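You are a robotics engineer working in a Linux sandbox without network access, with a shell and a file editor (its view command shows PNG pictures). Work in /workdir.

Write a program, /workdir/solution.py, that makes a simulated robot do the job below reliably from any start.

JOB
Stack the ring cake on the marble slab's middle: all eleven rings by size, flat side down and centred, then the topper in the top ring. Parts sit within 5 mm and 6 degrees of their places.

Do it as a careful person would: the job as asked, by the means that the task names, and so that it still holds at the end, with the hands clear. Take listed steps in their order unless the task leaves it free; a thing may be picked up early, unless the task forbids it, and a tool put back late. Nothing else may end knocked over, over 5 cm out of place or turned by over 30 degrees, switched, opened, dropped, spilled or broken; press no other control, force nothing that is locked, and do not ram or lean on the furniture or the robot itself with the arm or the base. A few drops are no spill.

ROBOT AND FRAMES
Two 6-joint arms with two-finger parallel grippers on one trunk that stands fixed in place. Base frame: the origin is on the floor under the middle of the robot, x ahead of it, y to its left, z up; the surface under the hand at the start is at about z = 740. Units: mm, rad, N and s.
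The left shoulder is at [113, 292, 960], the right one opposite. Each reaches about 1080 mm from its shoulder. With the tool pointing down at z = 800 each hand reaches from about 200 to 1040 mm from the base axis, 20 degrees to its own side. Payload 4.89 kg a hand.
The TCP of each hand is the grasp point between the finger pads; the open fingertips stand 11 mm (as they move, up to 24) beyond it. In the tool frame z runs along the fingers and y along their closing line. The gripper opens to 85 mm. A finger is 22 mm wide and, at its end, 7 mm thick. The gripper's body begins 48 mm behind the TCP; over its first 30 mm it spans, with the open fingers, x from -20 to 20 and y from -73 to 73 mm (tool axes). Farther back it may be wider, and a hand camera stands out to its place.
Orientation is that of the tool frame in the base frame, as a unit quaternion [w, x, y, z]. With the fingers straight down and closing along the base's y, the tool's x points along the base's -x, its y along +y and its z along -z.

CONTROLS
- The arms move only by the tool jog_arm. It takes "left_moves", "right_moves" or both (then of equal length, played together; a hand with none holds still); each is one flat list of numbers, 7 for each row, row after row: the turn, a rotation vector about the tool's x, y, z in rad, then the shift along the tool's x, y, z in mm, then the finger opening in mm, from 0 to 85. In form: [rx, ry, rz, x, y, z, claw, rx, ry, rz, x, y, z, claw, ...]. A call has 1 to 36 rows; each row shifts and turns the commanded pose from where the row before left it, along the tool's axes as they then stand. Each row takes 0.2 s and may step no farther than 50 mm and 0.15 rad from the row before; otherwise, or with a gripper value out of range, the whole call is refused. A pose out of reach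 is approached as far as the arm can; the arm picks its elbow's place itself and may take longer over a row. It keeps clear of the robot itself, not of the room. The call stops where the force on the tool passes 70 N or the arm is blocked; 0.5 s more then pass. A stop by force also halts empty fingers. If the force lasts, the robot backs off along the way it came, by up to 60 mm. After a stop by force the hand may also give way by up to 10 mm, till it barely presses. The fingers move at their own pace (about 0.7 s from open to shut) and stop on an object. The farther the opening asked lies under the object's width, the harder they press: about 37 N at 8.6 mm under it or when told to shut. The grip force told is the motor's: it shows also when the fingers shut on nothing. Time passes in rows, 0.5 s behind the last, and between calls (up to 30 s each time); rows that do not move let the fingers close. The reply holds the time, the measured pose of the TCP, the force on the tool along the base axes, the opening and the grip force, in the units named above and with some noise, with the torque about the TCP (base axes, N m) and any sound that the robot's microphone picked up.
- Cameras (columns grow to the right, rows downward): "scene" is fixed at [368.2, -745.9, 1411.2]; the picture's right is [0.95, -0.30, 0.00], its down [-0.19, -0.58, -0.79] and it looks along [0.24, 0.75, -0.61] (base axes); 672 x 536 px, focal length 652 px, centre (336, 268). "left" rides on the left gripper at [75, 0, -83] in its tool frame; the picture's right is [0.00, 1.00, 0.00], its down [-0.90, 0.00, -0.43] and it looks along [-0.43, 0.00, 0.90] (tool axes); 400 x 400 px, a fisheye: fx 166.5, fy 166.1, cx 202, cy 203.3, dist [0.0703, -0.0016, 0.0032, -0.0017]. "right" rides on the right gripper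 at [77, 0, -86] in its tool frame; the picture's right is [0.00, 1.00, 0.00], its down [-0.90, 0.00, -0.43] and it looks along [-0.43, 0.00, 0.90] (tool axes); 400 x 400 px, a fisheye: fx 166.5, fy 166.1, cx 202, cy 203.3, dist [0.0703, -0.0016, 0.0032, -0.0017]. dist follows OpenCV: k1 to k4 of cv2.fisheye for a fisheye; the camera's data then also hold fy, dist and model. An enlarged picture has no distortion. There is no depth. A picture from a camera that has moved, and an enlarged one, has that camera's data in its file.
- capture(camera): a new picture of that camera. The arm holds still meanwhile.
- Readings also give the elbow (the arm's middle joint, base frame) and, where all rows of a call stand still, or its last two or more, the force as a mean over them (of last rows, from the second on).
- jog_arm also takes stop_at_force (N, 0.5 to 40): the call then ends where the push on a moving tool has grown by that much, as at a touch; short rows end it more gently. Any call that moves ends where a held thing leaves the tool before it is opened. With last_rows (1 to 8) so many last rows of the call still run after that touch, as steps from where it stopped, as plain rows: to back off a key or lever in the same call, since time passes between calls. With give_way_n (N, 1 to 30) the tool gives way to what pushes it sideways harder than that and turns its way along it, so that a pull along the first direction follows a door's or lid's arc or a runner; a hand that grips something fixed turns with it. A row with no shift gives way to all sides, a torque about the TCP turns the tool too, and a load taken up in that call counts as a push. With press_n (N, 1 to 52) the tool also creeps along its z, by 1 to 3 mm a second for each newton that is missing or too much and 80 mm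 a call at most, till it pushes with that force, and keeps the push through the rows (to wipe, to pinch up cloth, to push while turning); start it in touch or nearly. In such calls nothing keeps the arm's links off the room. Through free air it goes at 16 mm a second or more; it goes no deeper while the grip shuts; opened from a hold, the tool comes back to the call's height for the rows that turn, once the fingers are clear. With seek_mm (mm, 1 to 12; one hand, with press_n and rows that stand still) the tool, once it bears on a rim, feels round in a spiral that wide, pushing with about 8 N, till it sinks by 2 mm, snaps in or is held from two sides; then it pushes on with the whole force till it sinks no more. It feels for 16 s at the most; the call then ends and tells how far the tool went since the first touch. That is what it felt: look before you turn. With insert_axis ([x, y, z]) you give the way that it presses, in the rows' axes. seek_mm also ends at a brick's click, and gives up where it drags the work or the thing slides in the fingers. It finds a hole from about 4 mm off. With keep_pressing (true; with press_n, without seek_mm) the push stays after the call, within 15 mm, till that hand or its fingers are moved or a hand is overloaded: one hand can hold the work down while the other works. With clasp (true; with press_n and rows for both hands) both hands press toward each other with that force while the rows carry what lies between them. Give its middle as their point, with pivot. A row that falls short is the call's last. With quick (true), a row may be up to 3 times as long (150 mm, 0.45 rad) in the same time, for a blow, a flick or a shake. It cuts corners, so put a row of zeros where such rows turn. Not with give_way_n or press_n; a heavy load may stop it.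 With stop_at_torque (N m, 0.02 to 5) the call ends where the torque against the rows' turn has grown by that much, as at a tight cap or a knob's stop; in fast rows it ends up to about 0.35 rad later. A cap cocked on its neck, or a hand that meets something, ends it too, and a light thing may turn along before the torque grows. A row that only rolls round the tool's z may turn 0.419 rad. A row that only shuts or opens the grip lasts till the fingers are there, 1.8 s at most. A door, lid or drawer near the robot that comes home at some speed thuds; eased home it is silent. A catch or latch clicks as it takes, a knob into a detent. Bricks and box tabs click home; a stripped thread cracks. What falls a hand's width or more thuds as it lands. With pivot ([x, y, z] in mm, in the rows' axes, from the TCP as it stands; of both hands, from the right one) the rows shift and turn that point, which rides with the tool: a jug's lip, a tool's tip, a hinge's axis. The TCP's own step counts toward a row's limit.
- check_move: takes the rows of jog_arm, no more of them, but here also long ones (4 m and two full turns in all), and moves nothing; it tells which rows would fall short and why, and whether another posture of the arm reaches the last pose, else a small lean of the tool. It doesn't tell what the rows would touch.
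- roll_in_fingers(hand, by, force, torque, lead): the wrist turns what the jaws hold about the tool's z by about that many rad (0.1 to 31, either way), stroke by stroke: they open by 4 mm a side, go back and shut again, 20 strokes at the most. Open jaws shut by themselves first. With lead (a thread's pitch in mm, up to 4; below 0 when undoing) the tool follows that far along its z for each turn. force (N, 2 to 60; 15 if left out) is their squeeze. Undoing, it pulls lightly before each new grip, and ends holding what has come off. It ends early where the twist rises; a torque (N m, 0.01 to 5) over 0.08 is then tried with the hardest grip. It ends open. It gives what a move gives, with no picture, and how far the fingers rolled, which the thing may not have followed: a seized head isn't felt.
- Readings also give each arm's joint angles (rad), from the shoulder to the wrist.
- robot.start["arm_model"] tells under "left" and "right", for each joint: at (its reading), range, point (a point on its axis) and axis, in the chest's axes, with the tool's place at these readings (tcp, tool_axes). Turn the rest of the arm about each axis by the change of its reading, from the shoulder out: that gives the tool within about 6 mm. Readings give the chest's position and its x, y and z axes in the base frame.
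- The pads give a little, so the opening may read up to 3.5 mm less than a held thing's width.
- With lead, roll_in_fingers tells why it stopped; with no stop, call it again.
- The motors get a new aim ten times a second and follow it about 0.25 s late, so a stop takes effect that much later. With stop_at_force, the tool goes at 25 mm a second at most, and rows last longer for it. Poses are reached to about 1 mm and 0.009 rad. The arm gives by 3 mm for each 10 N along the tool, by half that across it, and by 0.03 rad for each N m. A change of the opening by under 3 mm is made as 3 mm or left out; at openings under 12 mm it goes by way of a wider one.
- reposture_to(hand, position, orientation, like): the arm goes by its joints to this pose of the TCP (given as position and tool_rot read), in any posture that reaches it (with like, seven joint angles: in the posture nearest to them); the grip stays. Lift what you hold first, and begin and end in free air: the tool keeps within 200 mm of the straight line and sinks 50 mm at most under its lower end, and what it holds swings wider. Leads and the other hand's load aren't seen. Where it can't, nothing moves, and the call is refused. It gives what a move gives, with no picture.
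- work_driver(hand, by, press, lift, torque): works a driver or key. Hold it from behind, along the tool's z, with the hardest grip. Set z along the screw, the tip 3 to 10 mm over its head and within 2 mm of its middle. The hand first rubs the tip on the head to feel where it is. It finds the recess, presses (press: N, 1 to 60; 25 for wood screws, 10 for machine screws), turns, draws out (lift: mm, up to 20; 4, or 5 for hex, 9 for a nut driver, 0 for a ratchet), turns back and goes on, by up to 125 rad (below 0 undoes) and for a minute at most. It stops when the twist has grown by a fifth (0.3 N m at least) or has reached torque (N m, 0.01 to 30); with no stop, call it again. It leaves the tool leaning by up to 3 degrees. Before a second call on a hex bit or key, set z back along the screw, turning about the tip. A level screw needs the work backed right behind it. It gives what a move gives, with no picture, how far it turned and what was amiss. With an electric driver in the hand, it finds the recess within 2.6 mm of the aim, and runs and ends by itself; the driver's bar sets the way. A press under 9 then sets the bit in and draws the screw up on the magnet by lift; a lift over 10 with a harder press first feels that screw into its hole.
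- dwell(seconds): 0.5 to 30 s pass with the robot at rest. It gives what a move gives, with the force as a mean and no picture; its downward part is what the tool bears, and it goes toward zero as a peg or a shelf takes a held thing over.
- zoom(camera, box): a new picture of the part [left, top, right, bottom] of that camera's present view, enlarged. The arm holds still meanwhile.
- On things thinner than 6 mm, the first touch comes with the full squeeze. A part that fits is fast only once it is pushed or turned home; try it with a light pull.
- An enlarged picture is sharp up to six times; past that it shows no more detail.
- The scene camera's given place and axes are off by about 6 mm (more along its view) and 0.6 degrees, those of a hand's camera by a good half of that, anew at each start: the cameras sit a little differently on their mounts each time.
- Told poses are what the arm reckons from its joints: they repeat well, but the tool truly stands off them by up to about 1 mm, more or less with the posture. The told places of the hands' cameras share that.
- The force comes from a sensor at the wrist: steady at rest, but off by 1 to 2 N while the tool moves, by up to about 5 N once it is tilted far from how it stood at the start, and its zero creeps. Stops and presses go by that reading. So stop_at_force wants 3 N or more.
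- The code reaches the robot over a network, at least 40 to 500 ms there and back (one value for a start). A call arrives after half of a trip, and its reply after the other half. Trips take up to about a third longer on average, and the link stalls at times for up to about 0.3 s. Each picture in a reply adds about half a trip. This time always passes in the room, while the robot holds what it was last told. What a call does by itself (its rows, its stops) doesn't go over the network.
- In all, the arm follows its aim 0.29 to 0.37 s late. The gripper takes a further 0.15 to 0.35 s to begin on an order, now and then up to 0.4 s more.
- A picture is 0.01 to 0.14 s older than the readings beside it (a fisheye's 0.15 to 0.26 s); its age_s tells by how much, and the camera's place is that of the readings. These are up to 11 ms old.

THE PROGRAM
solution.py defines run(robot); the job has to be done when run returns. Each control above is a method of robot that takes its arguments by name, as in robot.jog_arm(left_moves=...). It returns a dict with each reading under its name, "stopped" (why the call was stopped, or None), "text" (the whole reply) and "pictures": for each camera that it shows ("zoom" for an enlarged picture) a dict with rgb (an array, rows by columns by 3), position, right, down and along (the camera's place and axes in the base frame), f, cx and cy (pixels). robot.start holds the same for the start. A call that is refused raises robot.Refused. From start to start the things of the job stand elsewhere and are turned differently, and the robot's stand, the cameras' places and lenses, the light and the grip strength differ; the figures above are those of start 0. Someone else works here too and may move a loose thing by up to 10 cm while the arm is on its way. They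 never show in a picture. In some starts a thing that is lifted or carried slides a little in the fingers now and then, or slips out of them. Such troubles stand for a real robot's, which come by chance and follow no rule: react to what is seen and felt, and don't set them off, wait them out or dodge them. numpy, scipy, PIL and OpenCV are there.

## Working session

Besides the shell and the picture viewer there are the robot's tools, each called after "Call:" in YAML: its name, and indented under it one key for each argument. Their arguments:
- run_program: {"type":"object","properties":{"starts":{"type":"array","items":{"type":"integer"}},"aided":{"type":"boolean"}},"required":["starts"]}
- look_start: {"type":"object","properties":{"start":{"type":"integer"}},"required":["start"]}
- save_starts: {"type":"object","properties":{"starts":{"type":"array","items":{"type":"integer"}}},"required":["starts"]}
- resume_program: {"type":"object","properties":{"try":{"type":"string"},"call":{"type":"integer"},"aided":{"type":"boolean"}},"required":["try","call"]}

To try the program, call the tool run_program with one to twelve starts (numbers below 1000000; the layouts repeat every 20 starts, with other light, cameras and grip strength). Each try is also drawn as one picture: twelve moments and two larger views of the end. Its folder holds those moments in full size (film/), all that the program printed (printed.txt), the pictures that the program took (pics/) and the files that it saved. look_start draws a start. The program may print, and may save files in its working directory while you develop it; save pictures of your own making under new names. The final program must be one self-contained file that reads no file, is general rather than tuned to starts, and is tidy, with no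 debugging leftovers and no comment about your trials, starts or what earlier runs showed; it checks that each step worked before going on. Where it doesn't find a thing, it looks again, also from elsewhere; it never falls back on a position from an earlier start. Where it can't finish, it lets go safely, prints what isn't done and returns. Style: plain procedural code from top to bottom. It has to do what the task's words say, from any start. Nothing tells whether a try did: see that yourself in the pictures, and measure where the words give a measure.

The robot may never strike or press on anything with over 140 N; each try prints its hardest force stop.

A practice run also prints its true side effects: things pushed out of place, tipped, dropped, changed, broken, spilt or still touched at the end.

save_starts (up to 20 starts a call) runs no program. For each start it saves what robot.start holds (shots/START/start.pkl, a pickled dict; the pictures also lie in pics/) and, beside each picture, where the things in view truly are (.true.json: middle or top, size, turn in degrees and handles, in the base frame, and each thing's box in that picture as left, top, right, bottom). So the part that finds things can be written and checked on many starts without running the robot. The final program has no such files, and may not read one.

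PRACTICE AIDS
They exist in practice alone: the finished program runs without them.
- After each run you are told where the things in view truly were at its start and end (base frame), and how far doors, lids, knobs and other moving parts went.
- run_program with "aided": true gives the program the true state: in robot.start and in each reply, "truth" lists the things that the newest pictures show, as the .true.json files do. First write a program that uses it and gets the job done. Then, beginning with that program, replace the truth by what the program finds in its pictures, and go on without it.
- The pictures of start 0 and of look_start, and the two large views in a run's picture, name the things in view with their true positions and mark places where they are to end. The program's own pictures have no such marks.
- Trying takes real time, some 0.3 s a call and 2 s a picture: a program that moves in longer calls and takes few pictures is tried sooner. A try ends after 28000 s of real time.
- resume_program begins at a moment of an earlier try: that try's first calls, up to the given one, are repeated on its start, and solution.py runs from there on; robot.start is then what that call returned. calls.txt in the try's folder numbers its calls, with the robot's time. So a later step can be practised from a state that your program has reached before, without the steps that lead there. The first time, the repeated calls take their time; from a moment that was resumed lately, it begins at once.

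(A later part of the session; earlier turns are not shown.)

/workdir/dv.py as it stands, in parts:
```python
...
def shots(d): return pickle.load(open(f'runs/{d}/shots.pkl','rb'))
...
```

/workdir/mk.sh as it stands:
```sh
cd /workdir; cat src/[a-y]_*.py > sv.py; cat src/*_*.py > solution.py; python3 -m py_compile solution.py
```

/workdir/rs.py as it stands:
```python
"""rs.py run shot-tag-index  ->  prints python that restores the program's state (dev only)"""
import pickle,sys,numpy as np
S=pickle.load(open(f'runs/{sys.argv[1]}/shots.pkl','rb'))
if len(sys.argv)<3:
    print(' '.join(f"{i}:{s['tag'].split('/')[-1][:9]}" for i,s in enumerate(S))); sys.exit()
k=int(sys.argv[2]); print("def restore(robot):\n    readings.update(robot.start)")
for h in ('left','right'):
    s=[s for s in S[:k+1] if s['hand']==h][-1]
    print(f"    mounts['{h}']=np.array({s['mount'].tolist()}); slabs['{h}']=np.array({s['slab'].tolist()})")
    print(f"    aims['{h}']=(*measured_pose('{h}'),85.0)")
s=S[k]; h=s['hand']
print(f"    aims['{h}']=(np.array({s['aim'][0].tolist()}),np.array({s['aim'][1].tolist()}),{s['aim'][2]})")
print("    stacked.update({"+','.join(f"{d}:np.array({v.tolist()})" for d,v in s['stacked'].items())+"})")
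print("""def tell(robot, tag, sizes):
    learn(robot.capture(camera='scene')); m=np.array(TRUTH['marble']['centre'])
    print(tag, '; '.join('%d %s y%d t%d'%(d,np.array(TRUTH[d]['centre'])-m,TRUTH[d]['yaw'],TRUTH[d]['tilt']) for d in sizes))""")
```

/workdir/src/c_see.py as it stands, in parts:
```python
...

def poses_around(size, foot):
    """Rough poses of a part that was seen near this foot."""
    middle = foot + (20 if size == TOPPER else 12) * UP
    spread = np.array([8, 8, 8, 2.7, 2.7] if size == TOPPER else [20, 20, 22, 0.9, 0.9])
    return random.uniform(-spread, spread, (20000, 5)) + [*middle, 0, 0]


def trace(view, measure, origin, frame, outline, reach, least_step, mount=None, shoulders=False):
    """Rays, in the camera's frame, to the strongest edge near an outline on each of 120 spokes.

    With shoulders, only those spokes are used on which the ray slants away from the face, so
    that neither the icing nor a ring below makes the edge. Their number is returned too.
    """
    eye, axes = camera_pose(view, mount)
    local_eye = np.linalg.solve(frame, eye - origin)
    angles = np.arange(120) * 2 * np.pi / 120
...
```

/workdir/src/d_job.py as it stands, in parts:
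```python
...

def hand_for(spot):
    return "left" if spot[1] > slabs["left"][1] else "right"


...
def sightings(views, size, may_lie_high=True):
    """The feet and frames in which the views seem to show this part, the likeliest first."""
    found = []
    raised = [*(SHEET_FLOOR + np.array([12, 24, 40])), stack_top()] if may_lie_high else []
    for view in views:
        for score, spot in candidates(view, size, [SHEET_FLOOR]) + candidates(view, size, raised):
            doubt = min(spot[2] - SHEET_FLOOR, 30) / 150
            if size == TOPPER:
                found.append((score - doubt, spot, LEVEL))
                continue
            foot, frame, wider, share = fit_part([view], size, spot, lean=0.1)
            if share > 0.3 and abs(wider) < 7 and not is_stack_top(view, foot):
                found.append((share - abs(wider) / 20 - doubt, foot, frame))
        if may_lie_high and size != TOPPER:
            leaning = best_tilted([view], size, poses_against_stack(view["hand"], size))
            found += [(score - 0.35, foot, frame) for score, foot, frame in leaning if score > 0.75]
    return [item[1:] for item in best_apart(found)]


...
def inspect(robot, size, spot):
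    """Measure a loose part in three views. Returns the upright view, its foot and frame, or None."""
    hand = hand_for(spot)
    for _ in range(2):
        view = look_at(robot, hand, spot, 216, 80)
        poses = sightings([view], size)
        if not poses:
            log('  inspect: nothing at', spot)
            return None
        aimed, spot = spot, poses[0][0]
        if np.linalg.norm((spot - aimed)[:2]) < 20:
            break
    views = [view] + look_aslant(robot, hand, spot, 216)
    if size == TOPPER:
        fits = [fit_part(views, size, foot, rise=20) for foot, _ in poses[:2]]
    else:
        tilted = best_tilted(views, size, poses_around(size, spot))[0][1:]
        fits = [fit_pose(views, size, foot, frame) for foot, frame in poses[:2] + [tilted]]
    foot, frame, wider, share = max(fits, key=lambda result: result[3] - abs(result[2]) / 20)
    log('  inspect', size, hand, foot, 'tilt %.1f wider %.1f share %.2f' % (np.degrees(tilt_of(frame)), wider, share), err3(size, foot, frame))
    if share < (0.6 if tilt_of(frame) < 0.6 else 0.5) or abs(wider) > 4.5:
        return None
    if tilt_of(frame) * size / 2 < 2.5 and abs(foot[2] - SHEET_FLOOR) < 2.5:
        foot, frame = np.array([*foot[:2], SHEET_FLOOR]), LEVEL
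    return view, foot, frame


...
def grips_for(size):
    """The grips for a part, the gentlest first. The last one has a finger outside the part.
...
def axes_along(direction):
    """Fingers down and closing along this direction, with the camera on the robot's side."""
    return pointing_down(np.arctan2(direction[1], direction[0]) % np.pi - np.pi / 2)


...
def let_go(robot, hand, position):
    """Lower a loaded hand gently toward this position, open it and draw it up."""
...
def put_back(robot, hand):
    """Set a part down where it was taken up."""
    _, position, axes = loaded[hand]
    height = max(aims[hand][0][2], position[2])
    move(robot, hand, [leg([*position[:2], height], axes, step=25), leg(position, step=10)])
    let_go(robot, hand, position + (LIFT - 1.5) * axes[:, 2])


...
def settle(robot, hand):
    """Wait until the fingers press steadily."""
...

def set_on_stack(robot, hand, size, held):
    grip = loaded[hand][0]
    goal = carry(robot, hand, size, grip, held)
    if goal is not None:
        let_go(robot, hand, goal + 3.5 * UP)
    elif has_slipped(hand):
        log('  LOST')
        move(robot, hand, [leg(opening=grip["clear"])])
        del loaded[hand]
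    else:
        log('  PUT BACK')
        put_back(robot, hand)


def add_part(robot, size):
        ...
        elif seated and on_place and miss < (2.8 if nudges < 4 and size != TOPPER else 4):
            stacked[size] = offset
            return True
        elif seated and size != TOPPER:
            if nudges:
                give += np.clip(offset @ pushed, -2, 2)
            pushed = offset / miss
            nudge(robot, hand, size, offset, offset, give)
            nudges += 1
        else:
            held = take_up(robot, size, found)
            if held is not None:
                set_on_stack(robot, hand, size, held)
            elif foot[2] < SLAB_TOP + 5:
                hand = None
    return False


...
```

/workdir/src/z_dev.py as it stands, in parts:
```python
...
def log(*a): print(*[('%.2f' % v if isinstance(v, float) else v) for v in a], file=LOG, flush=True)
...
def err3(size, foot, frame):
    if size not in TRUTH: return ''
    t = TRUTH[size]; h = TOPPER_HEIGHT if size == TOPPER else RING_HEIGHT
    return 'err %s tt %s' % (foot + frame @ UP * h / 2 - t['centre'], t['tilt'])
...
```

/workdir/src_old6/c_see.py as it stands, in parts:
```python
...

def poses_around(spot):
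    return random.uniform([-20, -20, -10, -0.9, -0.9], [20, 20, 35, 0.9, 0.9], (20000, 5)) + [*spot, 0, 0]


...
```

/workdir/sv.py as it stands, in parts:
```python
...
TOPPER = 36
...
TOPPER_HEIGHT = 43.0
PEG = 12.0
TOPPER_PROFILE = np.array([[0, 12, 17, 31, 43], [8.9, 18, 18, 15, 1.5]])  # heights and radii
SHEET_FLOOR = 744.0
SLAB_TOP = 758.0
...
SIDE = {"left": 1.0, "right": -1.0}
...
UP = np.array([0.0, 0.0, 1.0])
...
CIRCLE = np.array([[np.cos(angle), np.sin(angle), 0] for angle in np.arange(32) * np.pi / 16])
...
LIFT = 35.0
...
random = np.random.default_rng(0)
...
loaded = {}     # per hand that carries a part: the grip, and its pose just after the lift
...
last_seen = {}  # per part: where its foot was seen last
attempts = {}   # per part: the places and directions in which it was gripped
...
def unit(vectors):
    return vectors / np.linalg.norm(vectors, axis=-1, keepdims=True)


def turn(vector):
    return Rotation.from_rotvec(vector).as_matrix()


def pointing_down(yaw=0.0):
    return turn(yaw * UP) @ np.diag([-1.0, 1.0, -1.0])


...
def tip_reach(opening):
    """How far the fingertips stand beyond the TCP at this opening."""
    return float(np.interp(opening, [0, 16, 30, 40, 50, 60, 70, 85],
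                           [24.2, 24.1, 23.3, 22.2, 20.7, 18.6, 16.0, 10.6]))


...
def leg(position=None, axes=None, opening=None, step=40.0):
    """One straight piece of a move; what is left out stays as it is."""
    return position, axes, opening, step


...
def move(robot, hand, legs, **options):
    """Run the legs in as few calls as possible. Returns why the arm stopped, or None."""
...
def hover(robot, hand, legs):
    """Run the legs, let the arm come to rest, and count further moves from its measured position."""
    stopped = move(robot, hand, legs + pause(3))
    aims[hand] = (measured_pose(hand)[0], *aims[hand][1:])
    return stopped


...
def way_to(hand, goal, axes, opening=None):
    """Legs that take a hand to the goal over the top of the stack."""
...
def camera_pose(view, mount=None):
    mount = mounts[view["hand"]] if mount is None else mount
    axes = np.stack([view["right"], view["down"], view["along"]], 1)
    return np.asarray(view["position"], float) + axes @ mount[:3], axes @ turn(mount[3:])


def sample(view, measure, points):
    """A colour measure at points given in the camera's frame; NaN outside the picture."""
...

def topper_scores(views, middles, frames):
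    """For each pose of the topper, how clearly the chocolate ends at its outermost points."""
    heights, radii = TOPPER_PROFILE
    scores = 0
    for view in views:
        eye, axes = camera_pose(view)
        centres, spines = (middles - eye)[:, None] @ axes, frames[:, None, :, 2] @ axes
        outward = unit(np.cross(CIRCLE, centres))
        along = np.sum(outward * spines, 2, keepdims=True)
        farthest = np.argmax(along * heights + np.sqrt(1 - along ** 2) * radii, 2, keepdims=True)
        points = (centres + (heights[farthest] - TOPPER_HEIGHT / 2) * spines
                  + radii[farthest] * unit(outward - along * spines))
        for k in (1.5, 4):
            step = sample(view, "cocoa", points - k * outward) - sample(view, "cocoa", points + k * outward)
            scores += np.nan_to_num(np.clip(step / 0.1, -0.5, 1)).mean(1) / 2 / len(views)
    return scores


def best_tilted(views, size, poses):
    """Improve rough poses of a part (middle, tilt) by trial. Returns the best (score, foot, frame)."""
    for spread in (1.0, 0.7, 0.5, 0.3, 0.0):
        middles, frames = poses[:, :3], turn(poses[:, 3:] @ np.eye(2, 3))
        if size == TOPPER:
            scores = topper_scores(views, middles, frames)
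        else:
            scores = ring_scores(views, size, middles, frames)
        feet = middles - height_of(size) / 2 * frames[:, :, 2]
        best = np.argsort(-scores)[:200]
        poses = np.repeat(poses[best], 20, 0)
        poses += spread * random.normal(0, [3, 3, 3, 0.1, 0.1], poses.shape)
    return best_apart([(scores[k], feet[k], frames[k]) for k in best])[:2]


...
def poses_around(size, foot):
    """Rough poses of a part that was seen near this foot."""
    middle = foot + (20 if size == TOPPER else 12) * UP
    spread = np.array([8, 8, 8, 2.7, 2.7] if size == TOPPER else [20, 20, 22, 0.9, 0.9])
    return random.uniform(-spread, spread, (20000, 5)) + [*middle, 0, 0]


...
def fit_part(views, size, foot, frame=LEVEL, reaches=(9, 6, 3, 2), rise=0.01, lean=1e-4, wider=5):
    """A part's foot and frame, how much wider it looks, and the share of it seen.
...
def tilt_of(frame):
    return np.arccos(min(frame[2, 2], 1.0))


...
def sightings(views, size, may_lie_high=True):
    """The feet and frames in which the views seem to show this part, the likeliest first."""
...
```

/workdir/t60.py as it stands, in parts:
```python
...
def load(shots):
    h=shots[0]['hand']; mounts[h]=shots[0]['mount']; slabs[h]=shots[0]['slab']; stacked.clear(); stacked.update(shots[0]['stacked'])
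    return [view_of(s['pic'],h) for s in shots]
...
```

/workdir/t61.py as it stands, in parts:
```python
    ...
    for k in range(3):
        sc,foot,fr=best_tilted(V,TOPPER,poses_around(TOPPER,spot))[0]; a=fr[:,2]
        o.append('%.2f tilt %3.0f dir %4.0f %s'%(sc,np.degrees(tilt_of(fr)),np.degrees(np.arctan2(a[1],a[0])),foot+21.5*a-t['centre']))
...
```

View /tmp/top.png

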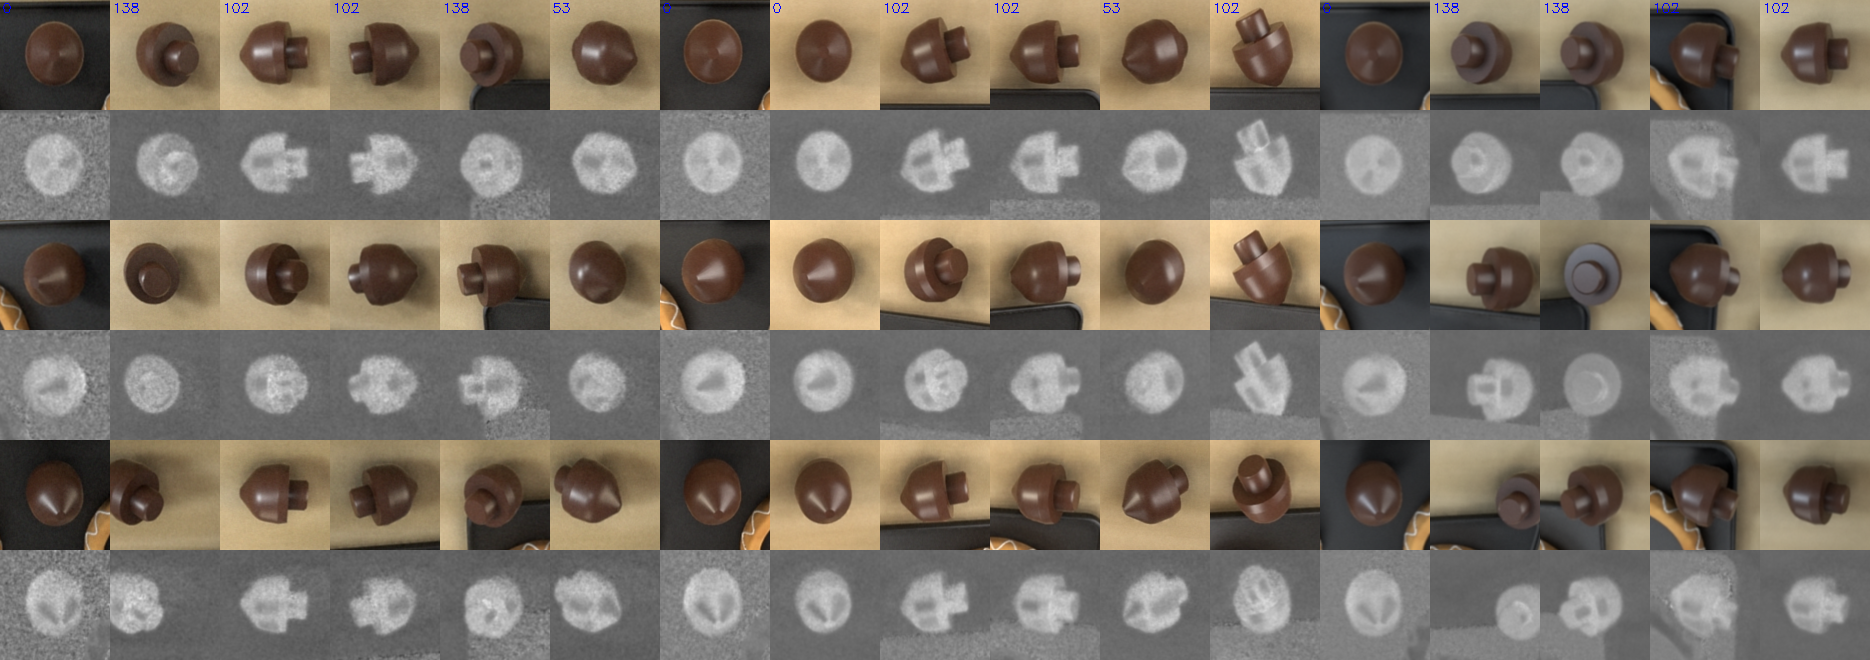

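```bash
cd /workdir && cp -r src src_old8 && python3 - <<'E'
import re
p='src/c_see.py'; s=open(p).read()
old=s[s.index('def topper_scores'):s.index('def best_tilted')]
new='''def topper_scores(views, middles, frames):
    """For each pose of the topper, how clearly the chocolate ends at its outermost points."""
    heights, radii = TOPPER_HEIGHTS - TOPPER_HEIGHT / 2, TOPPER_RADII

    def extents(cosines):
        return cosines * heights + np.sqrt(np.maximum(1 - cosines ** 2, 0)) * radii

    lowest = middles[:, 2] - extents(-frames[:, 2, 2:]).max(1)
    scores = np.minimum(lowest - TABLE_TOP, 0) / 20
    for view in views:
        eye, axes = camera_pose(view)
        centres, spines = (middles - eye)[:, None] @ axes, frames[:, None, :, 2] @ axes
        outward = unit(np.cross(CIRCLE, centres))
        along = np.sum(outward * spines, 2, keepdims=True)
        farthest = extents(along).argmax(2, keepdims=True)
        points = centres + heights[farthest] * spines + radii[farthest] * unit(outward - along * spines)
        for gap in (1.5, 4):
            inner, outer = (sample(view, "cocoa", points + k * outward) for k in (-gap, gap))
            scores += np.nan_to_num(np.clip((inner - outer) / 0.1, -0.5, 1)).mean(1) / 2 / len(views)
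    return scores


'''
s=s.replace(old,new); open(p,'w').write(s)
p='src/a_head.py'; s=open(p).read()
s=s.replace('TOPPER_PROFILE = np.array([[0, 12, 17, 31, 43], [8.9, 18, 18, 15, 1.5]])  # heights and radii\n','TOPPER_HEIGHTS, TOPPER_RADII = np.array([[0, 12, 17, 31, 43], [8.9, 18, 18, 15, 1.5]])\nTABLE_TOP = 740.0\n')
open(p,'w').write(s)
E
sh mk.sh && python3 t61.py 2>&1 | cut -c1-200
cat > t62.py <<'E'
import sys,time
from t60 import *
import sv
sv.log=lambda *a:None
np.set_printoptions(precision=1,suppress=True,linewidth=200)
for r in sorted(glob.glob('runs/08[0-9]_*')+glob.glob('runs/092_*')+glob.glob('runs/07[0-9]_*')):
    try: S=pickle.load(open(r+'/shots.pkl','rb'))
    except Exception: continue
    for i,s in enumerate(S[:-2]):
        if len(s['stacked'])==11 and s['tag'].endswith('inspect') and S[i+1]['tag'].endswith('look_aslant') and S[i+2]['tag'].endswith('look_aslant'):
            V=load(S[i:i+3]); p=sightings(V[:1],TOPPER)
            if not p: continue
            o=[]
            for k in range(3):
                sc,foot,fr=best_tilted(V,TOPPER,poses_around(TOPPER,p[0][0]))[0]
                o.append('%.2f %3.0f z%.0f'%(sc,np.degrees(tilt_of(fr)),foot[2]))
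            print(r[5:],' | '.join(o))
E
python3 t62.py
```

```text
201 0 [ 0.5 -0.2 -1. ] 0.90 tilt   7 dir  155 [-0.  -0.2  1.9] | 0.89 tilt  10 dir  169 [-0.2 -0.2  1.2] | 0.89 tilt   8 dir  168 [ 0.2 -0.4  2.4] 0.7s
201 138 [-0.3  2.6  6. ] 0.54 tilt 162 dir  -95 [-0.7 -0.7  6. ] | 0.54 tilt 162 dir  -69 [ 0.3 -0.7  6.6] | 0.54 tilt 161 dir -104 [-1.3 -0.3  7.3] 0.7s
201 102 [-1.  1.  7.] 0.92 tilt 107 dir  -86 [-0.3 -2.1  0.1] | 0.93 tilt 105 dir  -88 [-0.4 -1.8 -0. ] | 0.92 tilt 106 dir  -88 [-0.5 -1.8  0.1] 0.7s
201 102 [ 0.  -0.8  7. ] 0.86 tilt 102 dir   97 [ 0.2  0.6 -0.1] | 0.86 tilt 102 dir   96 [ 0.4  0.2 -0.3] | 0.86 tilt 103 dir   97 [-0.1  0.2 -0.1] 0.6s
201 138 [ 0.9 -1.1  6. ] 0.92 tilt  33 dir -135 [-0.3 -2.6  4.9] | 0.91 tilt 139 dir   94 [ 0.7  0.  -0.3] | 0.91 tilt  34 dir -130 [-0.3 -2.7  5.1] 0.7s
201 53 [ 0.4 -0.4  5. ] 0.69 tilt  41 dir   94 [-0.4 -0.3  3.9] | 0.69 tilt  41 dir   93 [-0.5 -0.2  5.5] | 0.69 tilt  42 dir   92 [-0.  -0.5  3.7] 0.7s
210 0 [-0.3 -1.7 -1. ] 0.97 tilt   2 dir   74 [-0.7 -1.1  1.9] | 0.97 tilt   2 dir  136 [-0.8 -1.3  1.1] | 0.97 tilt   3 dir   66 [-0.1 -1.3  0.2] 0.7s
210 0 [-1.7 -1.3  3. ] 0.93 tilt   1 dir  -29 [-1.3 -0.8  2.3] | 0.93 tilt   3 dir    9 [-1.1 -0.8  2.2] | 0.94 tilt   6 dir  -13 [-0.9 -0.8  1.6] 0.7s
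210 102 [-1.  -0.1  7. ] 0.96 tilt 105 dir  -71 [-0.5 -2.   0.4] | 0.96 tilt 104 dir  -72 [-0.7 -2.   0.3] | 0.95 tilt 104 dir  -71 [-0.6 -2.2  0.3] 0.7s
210 102 [-1.2  1.   7. ] 0.91 tilt 101 dir  -87 [-0.6 -1.  -0.1] | 0.91 tilt 103 dir  -86 [-0.2 -1.4 -0.2] | 0.91 tilt 101 dir  -84 [ 0.2 -1.4 -0.1] 0.7s
210 53 [-1.3  0.3  5. ] 0.90 tilt  22 dir  -91 [-0.5 -1.6  4.6] | 0.90 tilt  21 dir -101 [-1.1 -1.3  4.5] | 0.90 tilt  18 dir -107 [-1.1 -1.5  4.2] 0.7s
210 102 [-2.7 -1.   7. ] 0.96 tilt 102 dir   24 [-0.4 -0.7 -0.1] | 0.96 tilt 105 dir   25 [-0.4 -0.4  0.3] | 0.96 tilt 103 dir   25 [-0.6 -0.5  0.3] 0.7s
215 0 [ 1.4 -0.5 -1. ] 0.88 tilt   2 dir  128 [ 1.1 -0.8  0.6] | 0.88 tilt   8 dir  162 [ 0.3 -0.5  1.8] | 0.88 tilt   8 dir  143 [ 0.1 -0.4  1.5] 0.7s
215 138 [-0.9 -3.3  6. ] 0.44 tilt 120 dir  -83 [ 0.3 12.7  8.1] | 0.42 tilt 130 dir  -93 [ 0.2 14.9  8.5] | 0.44 tilt 128 dir  -80 [ 0.8 12.7  8.6] 0.7s
215 138 [ 0.3 -1.3  6. ] 0.93 tilt 139 dir   81 [ 0.4  0.2 -0.5] | 0.92 tilt 138 dir   81 [ 0.1  0.2 -0. ] | 0.93 tilt 138 dir   82 [ 0.4  0.2 -0.6] 0.7s
215 102 [ 1.3 -1.   3. ] 0.85 tilt  98 dir -101 [ 0.9 -2.1 -1.2] | 0.84 tilt  99 dir -100 [ 1.1 -2.3 -1.4] | 0.84 tilt  98 dir -101 [ 0.9 -2.  -1.7] 0.7s
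215 102 [-0.1  0.7  7. ] 0.83 tilt 105 dir  -91 [ 0.3 -1.2  0.1] | 0.84 tilt 103 dir  -88 [-0.1 -1.   0.1] | 0.83 tilt 101 dir  -89 [-0.4 -1.   0.5] 0.7s
087_start200 0.92   8 z745 | 0.92   6 z745 | 0.91   1 z745
087_start201 0.91   1 z745 | 0.91   3 z745 | 0.91   3 z745
087_start202 0.97   6 z744 | 0.97   8 z745 | 0.97   6 z745
087_start203 0.97   7 z745 | 0.96   9 z746 | 0.96   9 z745
087_start204 0.96   6 z745 | 0.97   6 z745 | 0.96   5 z745
087_start205 0.96   2 z746 | 0.97   8 z746 | 0.97   8 z746
087_start206 0.97   8 z746 | 0.97  10 z746 | 0.98   6 z745
087_start207 0.90   6 z744 | 0.91   4 z745 | 0.90   5 z744
087_start208 0.97 157 z781 | 0.97   3 z746 | 0.97   6 z746
087_start209 0.91   7 z744 | 0.91   6 z744 | 0.91   5 z745
092_start210 0.98   3 z745 | 0.98   2 z745 | 0.98   5 z745
092_start210 0.99   7 z746 | 0.99   9 z745 | 0.99   5 z745
092_start213 0.94  10 z746 | 0.94   7 z746 | 0.94   7 z745
092_start222 0.96   4 z745 | 0.97   6 z745 | 0.97   3 z745
092_start224 0.96   4 z745 | 0.95   9 z746 | 0.96   5 z745
092_start225 0.96   3 z744 | 0.96  13 z745 | 0.96   5 z745
```

```bash
cd /workdir && python3 - <<'E'
p='src/c_see.py'; s=open(p).read()
s=s.replace('''    scores = np.minimum(lowest - TABLE_TOP, 0) / 20
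''','''    unrest = np.abs(np.arccos(np.clip(frames[:, 2, 2:], -1, 1)) - TOPPER_RESTS).min(1)
    scores = np.minimum(lowest - TABLE_TOP, 0) / 40 - unrest / 2
''')
open(p,'w').write(s)
p='src/a_head.py'; s=open(p).read()
s=s.replace('TABLE_TOP = 740.0\n','TOPPER_RESTS = np.radians([0, 53, 102, 138])  # the tilts at which that shape can lie\nTABLE_TOP = 740.0\n')
open(p,'w').write(s)
E
sh mk.sh && python3 t61.py 2>&1 | cut -c1-200;python3 t62.py
```

```text
201 0 [ 0.5 -0.2 -1. ] 0.87 tilt   0 dir   87 [ 0.8 -0.7  1.7] | 0.87 tilt   0 dir  170 [ 1.1 -0.3  0.4] | 0.86 tilt   1 dir   63 [ 0.5 -0.5  0.4] 0.7s
201 138 [-0.3  2.6  6. ] 0.51 tilt  52 dir  105 [-0.2 -6.7  1.9] | 0.51 tilt 102 dir  -92 [-1.5 -3.8  5.4] | 0.51 tilt  53 dir  101 [-0.4 -5.8  2. ] 0.7s
201 102 [-1.  1.  7.] 0.91 tilt 103 dir  -87 [-0.7 -1.6  0.1] | 0.91 tilt 102 dir  -87 [-0.4 -1.3  0. ] | 0.91 tilt 102 dir  -87 [-0.  -1.6  0.3] 0.7s
201 102 [ 0.  -0.8  7. ] 0.85 tilt 103 dir   96 [0.1 0.4 0.2] | 0.86 tilt 102 dir   97 [-0.1  0.3  0.1] | 0.84 tilt 104 dir   95 [-0.4  0.4 -0.2] 0.7s
201 138 [ 0.9 -1.1  6. ] 0.90 tilt 138 dir   93 [ 0.1  0.1 -0. ] | 0.91 tilt 138 dir   91 [ 1.1 -0.  -0.6] | 0.91 tilt 139 dir   93 [ 0.8  0.1 -1.1] 0.7s
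201 53 [ 0.4 -0.4  5. ] 0.65 tilt 137 dir  -75 [ 0.3 -8.1 -2.3] | 0.65 tilt 138 dir  -73 [ 0.4 -8.5 -1.8] | 0.66 tilt 138 dir  -81 [-0.4 -8.1 -1.9] 0.7s
210 0 [-0.3 -1.7 -1. ] 0.94 tilt   2 dir  -21 [-0.6 -0.9  1.6] | 0.96 tilt   1 dir  109 [-0.6 -1.6  0.6] | 0.96 tilt   0 dir  154 [-0.5 -1.   1.6] 0.7s
210 0 [-1.7 -1.3  3. ] 0.92 tilt   1 dir  122 [-0.9 -1.2  2. ] | 0.92 tilt   0 dir  128 [-1.5 -1.4  2.4] | 0.93 tilt   0 dir  -75 [-1.3 -1.   2.2] 0.7s
210 102 [-1.  -0.1  7. ] 0.94 tilt 101 dir  -73 [-0.3 -1.8 -0.1] | 0.95 tilt 102 dir  -72 [-0.6 -2.   0.8] | 0.95 tilt 103 dir  -74 [-0.9 -2.  -0. ] 0.7s
210 102 [-1.2  1.   7. ] 0.91 tilt 102 dir  -85 [ 0.2 -1.3 -0.7] | 0.90 tilt 102 dir  -84 [-0.1 -0.8  0. ] | 0.91 tilt 102 dir  -86 [-0.1 -1.1  0.1] 0.7s
210 53 [-1.3  0.3  5. ] 0.89 tilt  52 dir  -77 [-0.1 -1.8  0.3] | 0.89 tilt  54 dir  -75 [-0.4 -2.   1. ] | 0.89 tilt  53 dir  -74 [-0.1 -1.3  0.8] 0.7s
210 102 [-2.7 -1.   7. ] 0.95 tilt 103 dir   25 [-0.4 -0.5  0.6] | 0.96 tilt 103 dir   24 [-0.3 -0.5 -0.1] | 0.95 tilt 102 dir   24 [-0.1 -0.6  0.1] 0.7s
215 0 [ 1.4 -0.5 -1. ] 0.87 tilt   0 dir  138 [ 0.6 -0.5  0.8] | 0.86 tilt   0 dir   66 [ 1.  -0.2  1.5] | 0.86 tilt   1 dir  -98 [ 0.7 -0.9  0.4] 0.7s
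215 138 [-0.9 -3.3  6. ] 0.42 tilt 102 dir  -57 [4.4 7.1 0.5] | 0.42 tilt 101 dir  -65 [ 4.8  6.4 -1.3] | 0.42 tilt 102 dir  -57 [ 4.6  5.9 -0.8] 0.7s
215 138 [ 0.3 -1.3  6. ] 0.93 tilt 138 dir   80 [ 0.3  0.4 -0.9] | 0.92 tilt 138 dir   83 [ 0.4  0.3 -0.2] | 0.92 tilt 138 dir   86 [ 0.4  0.1 -1. ] 0.7s
215 102 [ 1.3 -1.   3. ] 0.83 tilt 102 dir -101 [ 0.  -2.1  0.2] | 0.83 tilt 102 dir -101 [ 0.7 -2.6 -2.2] | 0.84 tilt 102 dir -102 [ 0.6 -2.3 -1.4] 0.7s
215 102 [-0.1  0.7  7. ] 0.83 tilt 102 dir  -90 [ 0.1 -0.4 -0.1] | 0.84 tilt 102 dir  -90 [ 0.1 -0.9 -0.5] | 0.82 tilt 102 dir  -88 [-0.1 -0.9  1.1] 0.7s
087_start200 0.90   1 z745 | 0.90   1 z745 | 0.90   1 z745
087_start201 0.89   2 z744 | 0.89   1 z745 | 0.89   1 z744
087_start202 0.96   1 z744 | 0.96   1 z745 | 0.87 138 z777
087_start203 0.95   0 z745 | 0.95   1 z746 | 0.95   0 z746
087_start204 0.96   0 z746 | 0.96   0 z745 | 0.95   2 z745
087_start205 0.94   2 z746 | 0.95   1 z746 | 0.95   1 z745
087_start206 0.95   2 z746 | 0.96   0 z746 | 0.94   2 z745
087_start207 0.89   1 z744 | 0.89   1 z744 | 0.90   1 z744
087_start208 0.96   1 z745 | 0.96   0 z745 | 0.96   1 z746
087_start209 0.89   1 z745 | 0.89   1 z745 | 0.88   1 z745
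092_start210 0.97   1 z745 | 0.97   1 z745 | 0.97   1 z745
092_start210 0.98   0 z745 | 0.98   1 z745 | 0.98   1 z744
092_start213 0.91   1 z745 | 0.91   1 z746 | 0.92   1 z745
092_start222 0.96   1 z744 | 0.94   2 z745 | 0.96   0 z746
092_start224 0.94   1 z744 | 0.94   1 z745 | 0.94   2 z745
092_start225 0.94   1 z745 | 0.95   0 z745 | 0.95   1 z744
```

```bash
cd /workdir && python3 - <<'E'
p='src/c_see.py'; s=open(p).read()
old=s[s.index('def poses_around'):s.index('def trace(')]
new='''def poses_around(foot):
    """Rough poses of a ring that was seen near this foot."""
    spread = np.array([20, 20, 22, 0.9, 0.9])
    return random.uniform(-spread, spread, (20000, 5)) + [*(foot + 12 * UP), 0, 0]


def resting_topper(views, foot):
    """The best (score, foot, frame) of the topper, upright or fallen, that was seen near this foot."""
    middles = foot + 20 * UP + random.uniform(-8, 8, (4000, 3))
    hinges = random.choice(CIRCLE[:, :2], len(middles))
    fits = [best_tilted(views, TOPPER, np.hstack([middles, tilt * hinges]))[0] for tilt in TOPPER_RESTS]
    return max(fits, key=lambda result: result[0])


'''
s=s.replace(old,new); open(p,'w').write(s)
p='src/d_job.py'; s=open(p).read()
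s=s.replace('poses_around(size, spot)','poses_around(spot)')
open(p,'w').write(s)
for p,a in (('t61.py','best_tilted(V,TOPPER,poses_around(TOPPER,spot))[0]'),('t62.py','best_tilted(V,TOPPER,poses_around(TOPPER,p[0][0]))[0]')):
    s=open(p).read(); s=s.replace(a,'resting_topper(V,spot)' if p=='t61.py' else 'resting_topper(V,p[0][0])'); open(p,'w').write(s)
E
sh mk.sh && python3 t61.py 2>&1 | cut -c1-160;python3 t62.py
```

```text
201 0 [ 0.5 -0.2 -1. ] 0.87 tilt   1 dir   48 [ 0.7 -0.5  1. ] | 0.88 tilt   0 dir  172 [ 0.4 -0.7  1.4] | 0.87 tilt   1 dir  108 [ 0.8 -0.8  1.5] 1.5s
201 138 [-0.3  2.6  6. ] 0.51 tilt  52 dir  101 [-0.2 -6.   2.5] | 0.51 tilt  53 dir  102 [-0.3 -6.8  2.4] | 0.51 tilt  52 dir  103 [-0.4 -6.4  2.2] 1.5s
201 102 [-1.  1.  7.] 0.92 tilt 103 dir  -87 [-0.5 -1.4  0. ] | 0.91 tilt 103 dir  -86 [ 0.  -1.6 -0.4] | 0.91 tilt 101 dir  -87 [-0.3 -1.6  0.2] 1.4s
201 102 [ 0.  -0.8  7. ] 0.86 tilt 102 dir   97 [-0.2  0.5 -0.5] | 0.86 tilt 102 dir   97 [-0.4  0.4 -0.3] | 0.85 tilt 102 dir   97 [-0.3  0.1 -0.7] 1.5s
201 138 [ 0.9 -1.1  6. ] 0.90 tilt 138 dir   89 [ 0.8 -0.1 -0.7] | 0.90 tilt 138 dir   98 [ 0.9 -0.3 -0.1] | 0.91 tilt 139 dir   95 [ 0.9  0.3 -0.8] 1.5s
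201 53 [ 0.4 -0.4  5. ] 0.66 tilt 138 dir  -77 [ 0.2 -7.8 -2.5] | 0.65 tilt 139 dir  -78 [-0.5 -7.8 -2. ] | 0.65 tilt 138 dir  -73 [ 0.4 -7.6 -1.6] 1.5s
210 0 [-0.3 -1.7 -1. ] 0.97 tilt   0 dir  -49 [-0.7 -1.3  1.5] | 0.96 tilt   1 dir   97 [-0.9 -1.2  0.8] | 0.97 tilt   0 dir  139 [-0.4 -1.6  0.8] 1.6s
210 0 [-1.7 -1.3  3. ] 0.93 tilt   1 dir -176 [-1.2 -0.6  2.6] | 0.93 tilt   1 dir  153 [-1.1 -1.1  1.6] | 0.93 tilt   1 dir   40 [-1.5 -0.7  2.3] 1.6s
210 102 [-1.  -0.1  7. ] 0.95 tilt 103 dir  -72 [-0.6 -2.4 -0.1] | 0.94 tilt 101 dir  -74 [-1.  -1.9 -0. ] | 0.94 tilt 102 dir  -71 [-0.5 -1.8  0.3] 1.7s
210 102 [-1.2  1.   7. ] 0.91 tilt 101 dir  -83 [ 0.1 -1.1 -0.4] | 0.90 tilt 102 dir  -85 [ 0.2 -1.6 -0.4] | 0.91 tilt 102 dir  -84 [ 0.1 -1.5 -0.4] 1.7s
210 53 [-1.3  0.3  5. ] 0.90 tilt  53 dir  -77 [-0.3 -2.2  1.1] | 0.89 tilt  52 dir  -75 [-0.3 -1.9  0.9] | 0.89 tilt  53 dir  -77 [-0.4 -1.7  1.1] 1.5s
210 102 [-2.7 -1.   7. ] 0.95 tilt 101 dir   26 [-0.3 -0.6 -0.1] | 0.96 tilt 102 dir   24 [-0.2 -0.4  0.3] | 0.95 tilt 103 dir   25 [-0.3 -0.6 -0.3] 1.6s
215 0 [ 1.4 -0.5 -1. ] 0.87 tilt   0 dir  -77 [ 1.1 -0.9  0.9] | 0.87 tilt   1 dir  -87 [ 1.  -0.7  1. ] | 0.87 tilt   0 dir -126 [ 0.7 -0.6  1.7] 1.7s
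215 138 [-0.9 -3.3  6. ] 0.43 tilt 101 dir  -59 [ 4.5  7.4 -0.9] | 0.43 tilt 102 dir  -57 [ 4.4  6.9 -0.5] | 0.43 tilt 102 dir  -63 [ 4.2  6.4 -1.3] 1.8s
215 138 [ 0.3 -1.3  6. ] 0.92 tilt 137 dir   87 [ 0.2  0.3 -0.9] | 0.92 tilt 139 dir   80 [ 0.4 -0.  -1. ] | 0.93 tilt 138 dir   81 [ 0.3  0.5 -0.9] 1.7s
215 102 [ 1.3 -1.   3. ] 0.83 tilt 102 dir -101 [ 0.4 -2.1 -0.3] | 0.84 tilt 102 dir -100 [ 1.  -2.4 -1.3] | 0.84 tilt 102 dir -101 [ 0.7 -2.1 -0.9] 1.7s
215 102 [-0.1  0.7  7. ] 0.84 tilt 102 dir  -89 [ 0.1 -0.8  0. ] | 0.83 tilt 102 dir  -91 [-0.3 -0.8  0.2] | 0.84 tilt 102 dir  -91 [-0.  -0.7 -0.3] 1.7s
087_start200 0.91   0 z744 | 0.91   0 z744 | 0.91   0 z745
087_start201 0.90   0 z745 | 0.90   1 z745 | 0.91   0 z745
087_start202 0.96   0 z745 | 0.96   0 z744 | 0.96   0 z745
087_start203 0.95   1 z745 | 0.96   0 z746 | 0.95   1 z745
087_start204 0.97   0 z745 | 0.96   0 z746 | 0.96   0 z745
087_start205 0.96   1 z745 | 0.96   1 z745 | 0.96   0 z744
087_start206 0.97   0 z746 | 0.96   1 z746 | 0.96   1 z745
087_start207 0.90   1 z744 | 0.90   0 z744 | 0.90   0 z745
087_start208 0.97   0 z746 | 0.97   0 z746 | 0.97   0 z746
087_start209 0.90   0 z745 | 0.90   0 z744 | 0.90   0 z744
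092_start210 0.97   1 z744 | 0.97   1 z744 | 0.98   0 z745
092_start210 0.99   0 z744 | 0.98   0 z745 | 0.99   0 z744
092_start213 0.92   0 z744 | 0.92   0 z745 | 0.92   0 z745
092_start222 0.96   0 z745 | 0.96   0 z745 | 0.96   1 z745
092_start224 0.95   0 z745 | 0.95   0 z745 | 0.95   0 z745
092_start225 0.95   0 z745 | 0.95   1 z745 | 0.95   0 z745
```

```bash
cd /workdir && python3 - <<'E'
import glob,json,numpy as np,cv2,pickle
fs=sorted(glob.glob('shots/*/pics/*scene*.true.json'),key=lambda f:int(f.split('/')[1]))
names=set()
for f in fs[:20]:
    T=json.load(open(f)); T=T if isinstance(T,list) else T.get('things',T)
    m=[t for t in T if t['name'].startswith('marble')][0]
    o=[]
    for t in T:
        names.add(t['name'])
        if t['name'] not in('cake ring',) and t is not m or t['name']=='cake ring' and max(t['size'])>135: o.append('%s %s'%(t['name'][:6]+str(int(max(t['size']))),np.round(np.subtract(t['centre'],m['centre']))[:2].astype(int)))
    print(f.split('/')[1],np.round(m['centre'][:2]),' '.join(o))
print(names)
ims=[cv2.imread(f.replace('.true.json','.png')) for f in fs[:4]]
cv2.imwrite('/tmp/sc.png',np.vstack([np.hstack(ims[:2]),np.hstack(ims[2:])]))
s=pickle.load(open('shots/0/start.pkl','rb')); print([j['range'] for j in s['arm_model']['right']['joints']] if 'joints' in s['arm_model']['right'] else str(s['arm_model']['right'])[:900])
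E
```

```text
0 [552.  62.] cake r150 [128 370] cake r140 [ 146 -333] chocol43 [ -39 -283] grey b320 [ 74 307] black 320 [  86 -267] ring c420 [365  33]
1 [626.  20.] cake r150 [120 355] cake r140 [ 122 -341] chocol43 [ -63 -291] grey b320 [ 62 295] black 320 [  62 -275]
2 [599. -29.] cake r150 [143 348] cake r140 [ 149 -342] chocol43 [ -36 -292] grey b320 [ 85 287] black 320 [  89 -276]
3 [622.  24.] cake r150 [114 368] cake r140 [ 128 -354] chocol43 [ -56 -299] black 320 [  70 -287] grey b320 [ 59 305] ring c420 [345 -30]
4 [549.  81.] cake r150 [151 358] cake r140 [ 149 -352] chocol43 [ -36 -302] black 320 [  89 -286] grey b320 [ 93 298]
5 [592. -10.] cake r150 [154 335] cake r140 [ 151 -365] chocol43 [ -32 -308] grey b320 [ 96 275] black 320 [  94 -297]
6 [751. -24.] cake r150 [ 94 363] cake r140 [  97 -347] chocol43 [ -88 -297] grey b320 [ 35 305] black 320 [  37 -281]
7 [546. -78.] cake r150 [149 368] cake r140 [ 152 -343] chocol43 [ -33 -293] grey b320 [ 93 306] black 320 [  92 -277] ring c420 [372 -70]
8 [583. -69.] cake r150 [156 355] cake r140 [ 164 -359] chocol43 [ -20 -304] grey b320 [103 291] black 320 [ 106 -291]
9 [635. -14.] cake r150 [111 339] cake r140 [  95 -369] chocol43 [ -84 -299] grey b320 [ 53 279] black 320 [  42 -297] ring c420 [339  51]
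10 [733.  70.] cake r150 [104 372] cake r140 [ 115 -341] chocol43 [ -70 -291] black 320 [  55 -275] grey b320 [ 49 309]
11 [607. -71.] cake r150 [189 346] cake r140 [ 190 -343] chocol43 [   4 -296] black 320 [ 129 -278] grey b320 [131 286]
12 [657.  41.] cake r150 [130 348] cake r140 [ 129 -369] chocol43 [ -51 -303] grey b320 [ 76 284] black 320 [  75 -298]
13 [606.  -6.] cake r150 [ 89 332] cake r140 [  92 -365] chocol43 [ -93 -315] black 320 [  32 -299] grey b320 [ 29 273] ring c420 [308 -20]
14 [575. -65.] cake r150 [123 337] cake r140 [ 123 -356] chocol43 [ -62 -306] black 320 [  63 -290] grey b320 [ 64 277] ring c420 [360 -26]
15 [745.  39.] cake r150 [104 337] cake r140 [ 103 -360] chocol43 [ -82 -310] grey b320 [ 46 277] black 320 [  43 -294]
16 [577.  41.] cake r150 [119 343] cake r140 [ 115 -373] chocol43 [ -68 -315] grey b320 [ 59 285] black 320 [  58 -304] ring c420 [341 -33]
17 [741. -19.] cake r150 [105 337] cake r140 [ 107 -352] chocol43 [ -78 -302] black 320 [  47 -286] grey b320 [ 44 281]
18 [622. -10.] cake r150 [137 333] cake r140 [ 126 -361] chocol43 [ -59 -311] black 320 [  66 -295] grey b320 [ 79 273]
19 [703.  96.] cake r150 [ 93 329] cake r140 [  62 -376] chocol43 [-109 -291] black 320 [  16 -300] grey b320 [ 35 269]
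{'cake ring', 'grey baking sheet', 'marble cake slab', 'ring cake leaflet', 'black baking sheet', 'chocolate topper'}
{'at': [0.44122, 0.31782, 0.0, 1.46974, 1.78739, 1.57149, 0.44139], 'range': [[-2.96706, 2.96706], [-1.65806, 1.95477], [0.0, 0.0], [0.03491, 2.86234], [-1.15192, 4.76475], [-2.96706, 2.96706], [-3.05433, 3.05433]], 'point': [[60.0, -420.0, 0.0], [1.1, -295.2, 0.0], [1.1, -295.2, 0.0], [177.1, -357.0, 403.7], [523.2, -193.5, 319.4], [469.0, -78.6, 319.4], [559.4, -36.0, 219.4]], 'axis': [[0.0, 0.0, 1.0], [-0.4271, 0.9042, 0.0], [0.0, 0.0, 0.0], [-0.4271, 0.9042, 0.0], [0.4271, -0.9042, 0.0], [-0.9042, -0.4271, 0.0001], [0.0001, -0.0006, -1.0]], 'slides': [False, False, False, False, False, False, False], 'tcp': [559.5, -36.1, 77.3], 'tool_axes': [[-1.0, 0.0001, -0.0001], [0.0001, 1.0, -0.0006], [0.0001, -0.0006, -1.0]]}
```

View /tmp/sc.png

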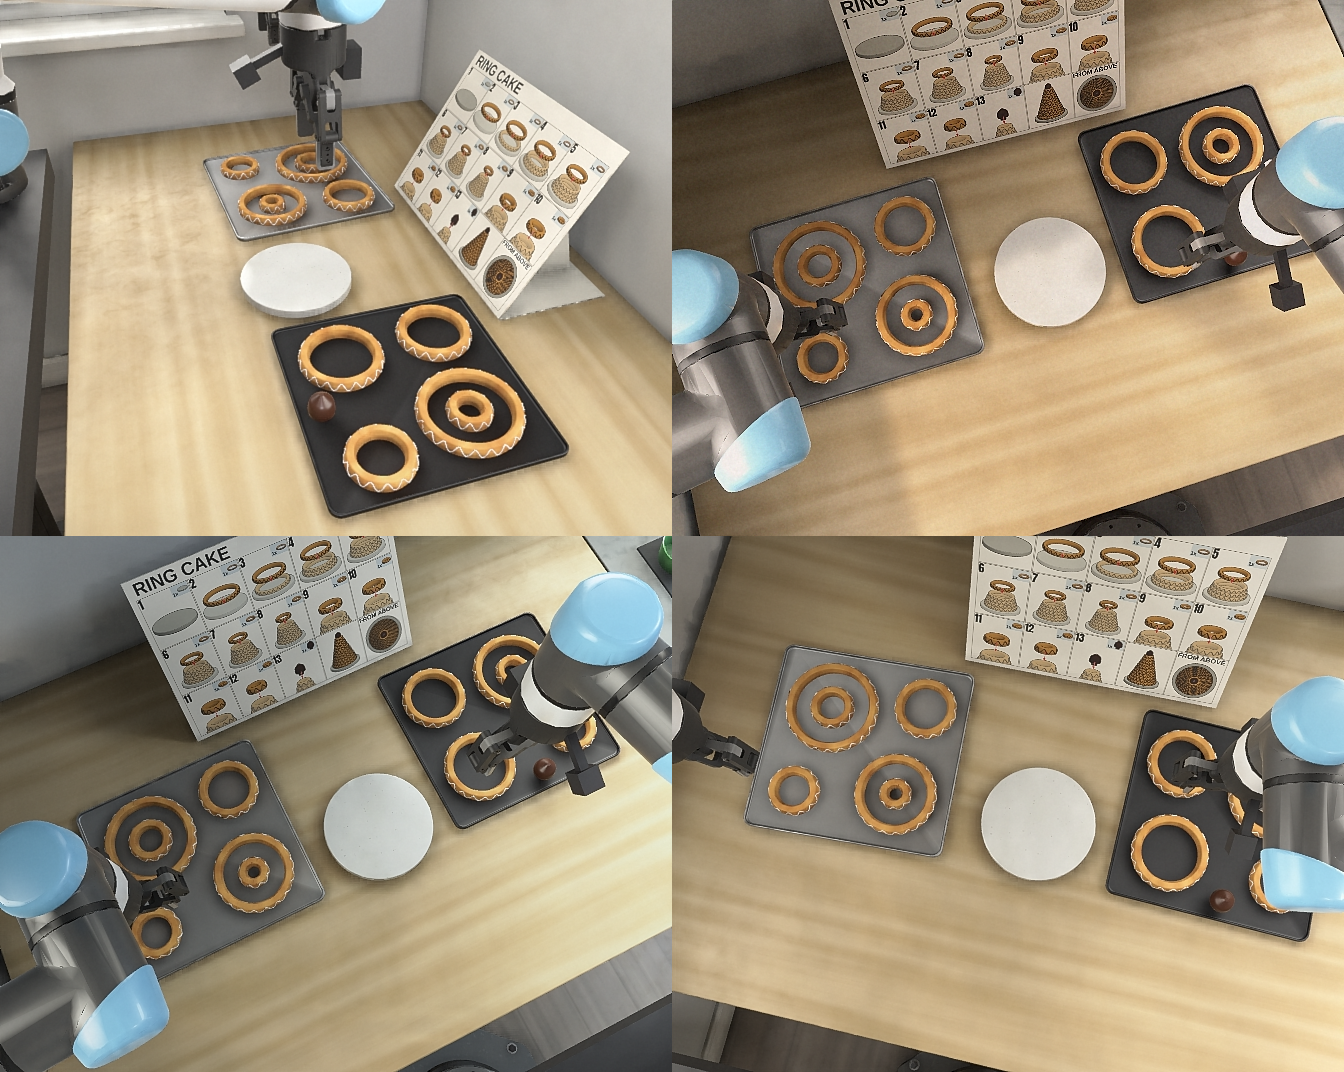

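```bash
cd /workdir && python3 - <<'E'
p='src/d_job.py'; s=open(p).read()
s=s.replace('''    if size == TOPPER:
        fits = [fit_part(views, size, foot, rise=20) for foot, _ in poses[:2]]
''','''    if size == TOPPER:
        score, foot, frame = resting_topper(views, spot)
        log('  inspect rest', score, np.degrees(tilt_of(frame)), err3(size, foot, frame))
        if has_fallen(size, frame):
            return (view, foot, frame) if score > 0.72 else None
        fits = [fit_part(views, size, foot, rise=20) for foot, _ in poses[:2]]
''')
s=s.replace('''def hand_for(spot):''','''def has_fallen(size, frame):
    return size == TOPPER and tilt_of(frame) > TOPPER_RESTS[1] / 2


def hand_for(spot):''')
s=s.replace('''def set_on_stack(''','''def stand_up(robot, hand, foot, frame):
    """Take the fallen topper across its rim and set it on an emptied sheet, tipped toward upright."""
    grip, spine = grips_for(TOPPER)[0], frame @ UP
    axes, reach = axes_along(np.cross(UP, spine)), tip_reach(grip["tight"]) - 7
    position = foot + (PEG + 3) * spine + reach * UP
    if (hover(robot, hand, way_to(hand, position + 45 * UP, axes, grip["clear"] + 6))
            or move(robot, hand, [leg(position, step=4), leg()], stop_at_force=5)):
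        return
    move(robot, hand, [leg(opening=grip["near"]), leg(opening=grip["tight"])])
    settle(robot, hand)
    loaded[hand] = (grip, position + LIFT * UP, axes)
    places = [tries[0][0] for tries in attempts.values() if hand_for(tries[0][0]) == hand]
    last_seen[TOPPER] = np.mean(places, 0)
    # Either way the arm leans to free room: to its own side, or back to the robot.
    yaw, lean = (1.5 * SIDE[hand], 0.75) if spine @ axes[:, 0] > 0 else (0.0, -0.72)
    axes = pointing_down(yaw) @ turn([0, lean, 0])
    goal = last_seen[TOPPER] + 15 * UP - reach * axes[:, 2]
    if move(robot, hand, [leg(position + LIFT * UP, step=10)] + way_to(hand, goal - 40 * axes[:, 2], axes)):
        put_back(robot, hand)
    else:
        let_go(robot, hand, goal)


def set_on_stack(''')
s=s.replace('''            nudges += 1
        else:
''','''            nudges += 1
        elif has_fallen(size, frame):
            log('  STAND UP')
            stand_up(robot, hand, foot, frame)
            hand = None
        else:
''')
open(p,'w').write(s)
E
sh mk.sh; python3 rs.py 092_start222 | tr ' ' '\n' | tail -22 | tr '\n' ' '; echo; tail -42 runs/092_start222/calls.txt | cut -c1-110; ls exp_*.py
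```

```text
124:look_asla 125:last 126:held 127:over 128:view_stac 129:look_asla 130:look_asla 131:shifted_r 132:shifted_r 133:inspect 134:look_asla 135:look_asla 136:last 137:held 138:over 139:view_stac 140:look_asla 141:look_asla 142:shifted_r 143:shifted_r 144:shifted_r 145:shifted_r 
362 684.3 s jog_arm
363 684.4 s zoom
364 687.2 s jog_arm
365 687.4 s zoom
366 690.6 s jog_arm
367 690.7 s zoom
368 694.8 s jog_arm
369 698.3 s jog_arm
370 698.4 s zoom
371 702.3 s jog_arm
372 702.4 s zoom
373 706.4 s jog_arm
374 706.5 s zoom
375 710.5 s jog_arm
376 710.6 s capture
377 711.6 s jog_arm
378 716.1 s jog_arm
379 717.9 s jog_arm
380 720.0 s jog_arm
381 721.6 s dwell
382 723.2 s dwell
383 725.5 s jog_arm
384 725.7 s capture
385 730.7 s jog_arm
386 730.8 s capture
387 733.4 s jog_arm
388 735.9 s jog_arm
389 738.2 s jog_arm
390 738.5 s zoom
391 741.1 s jog_arm
392 741.2 s zoom
393 744.2 s jog_arm
394 744.3 s zoom
395 747.2 s jog_arm
396 747.3 s zoom
397 750.5 s jog_arm
398 750.7 s zoom
399 754.2 s jog_arm
400 754.3 s zoom
401 757.5 s jog_arm
402 757.6 s zoom
403 762.8 s jog_arm
exp_drop.py
exp_free.py
exp_lv.py
exp_push.py
exp_ramp.py
exp_sq.py
exp_sq2.py
exp_wedge.py
exp_wg.py
```

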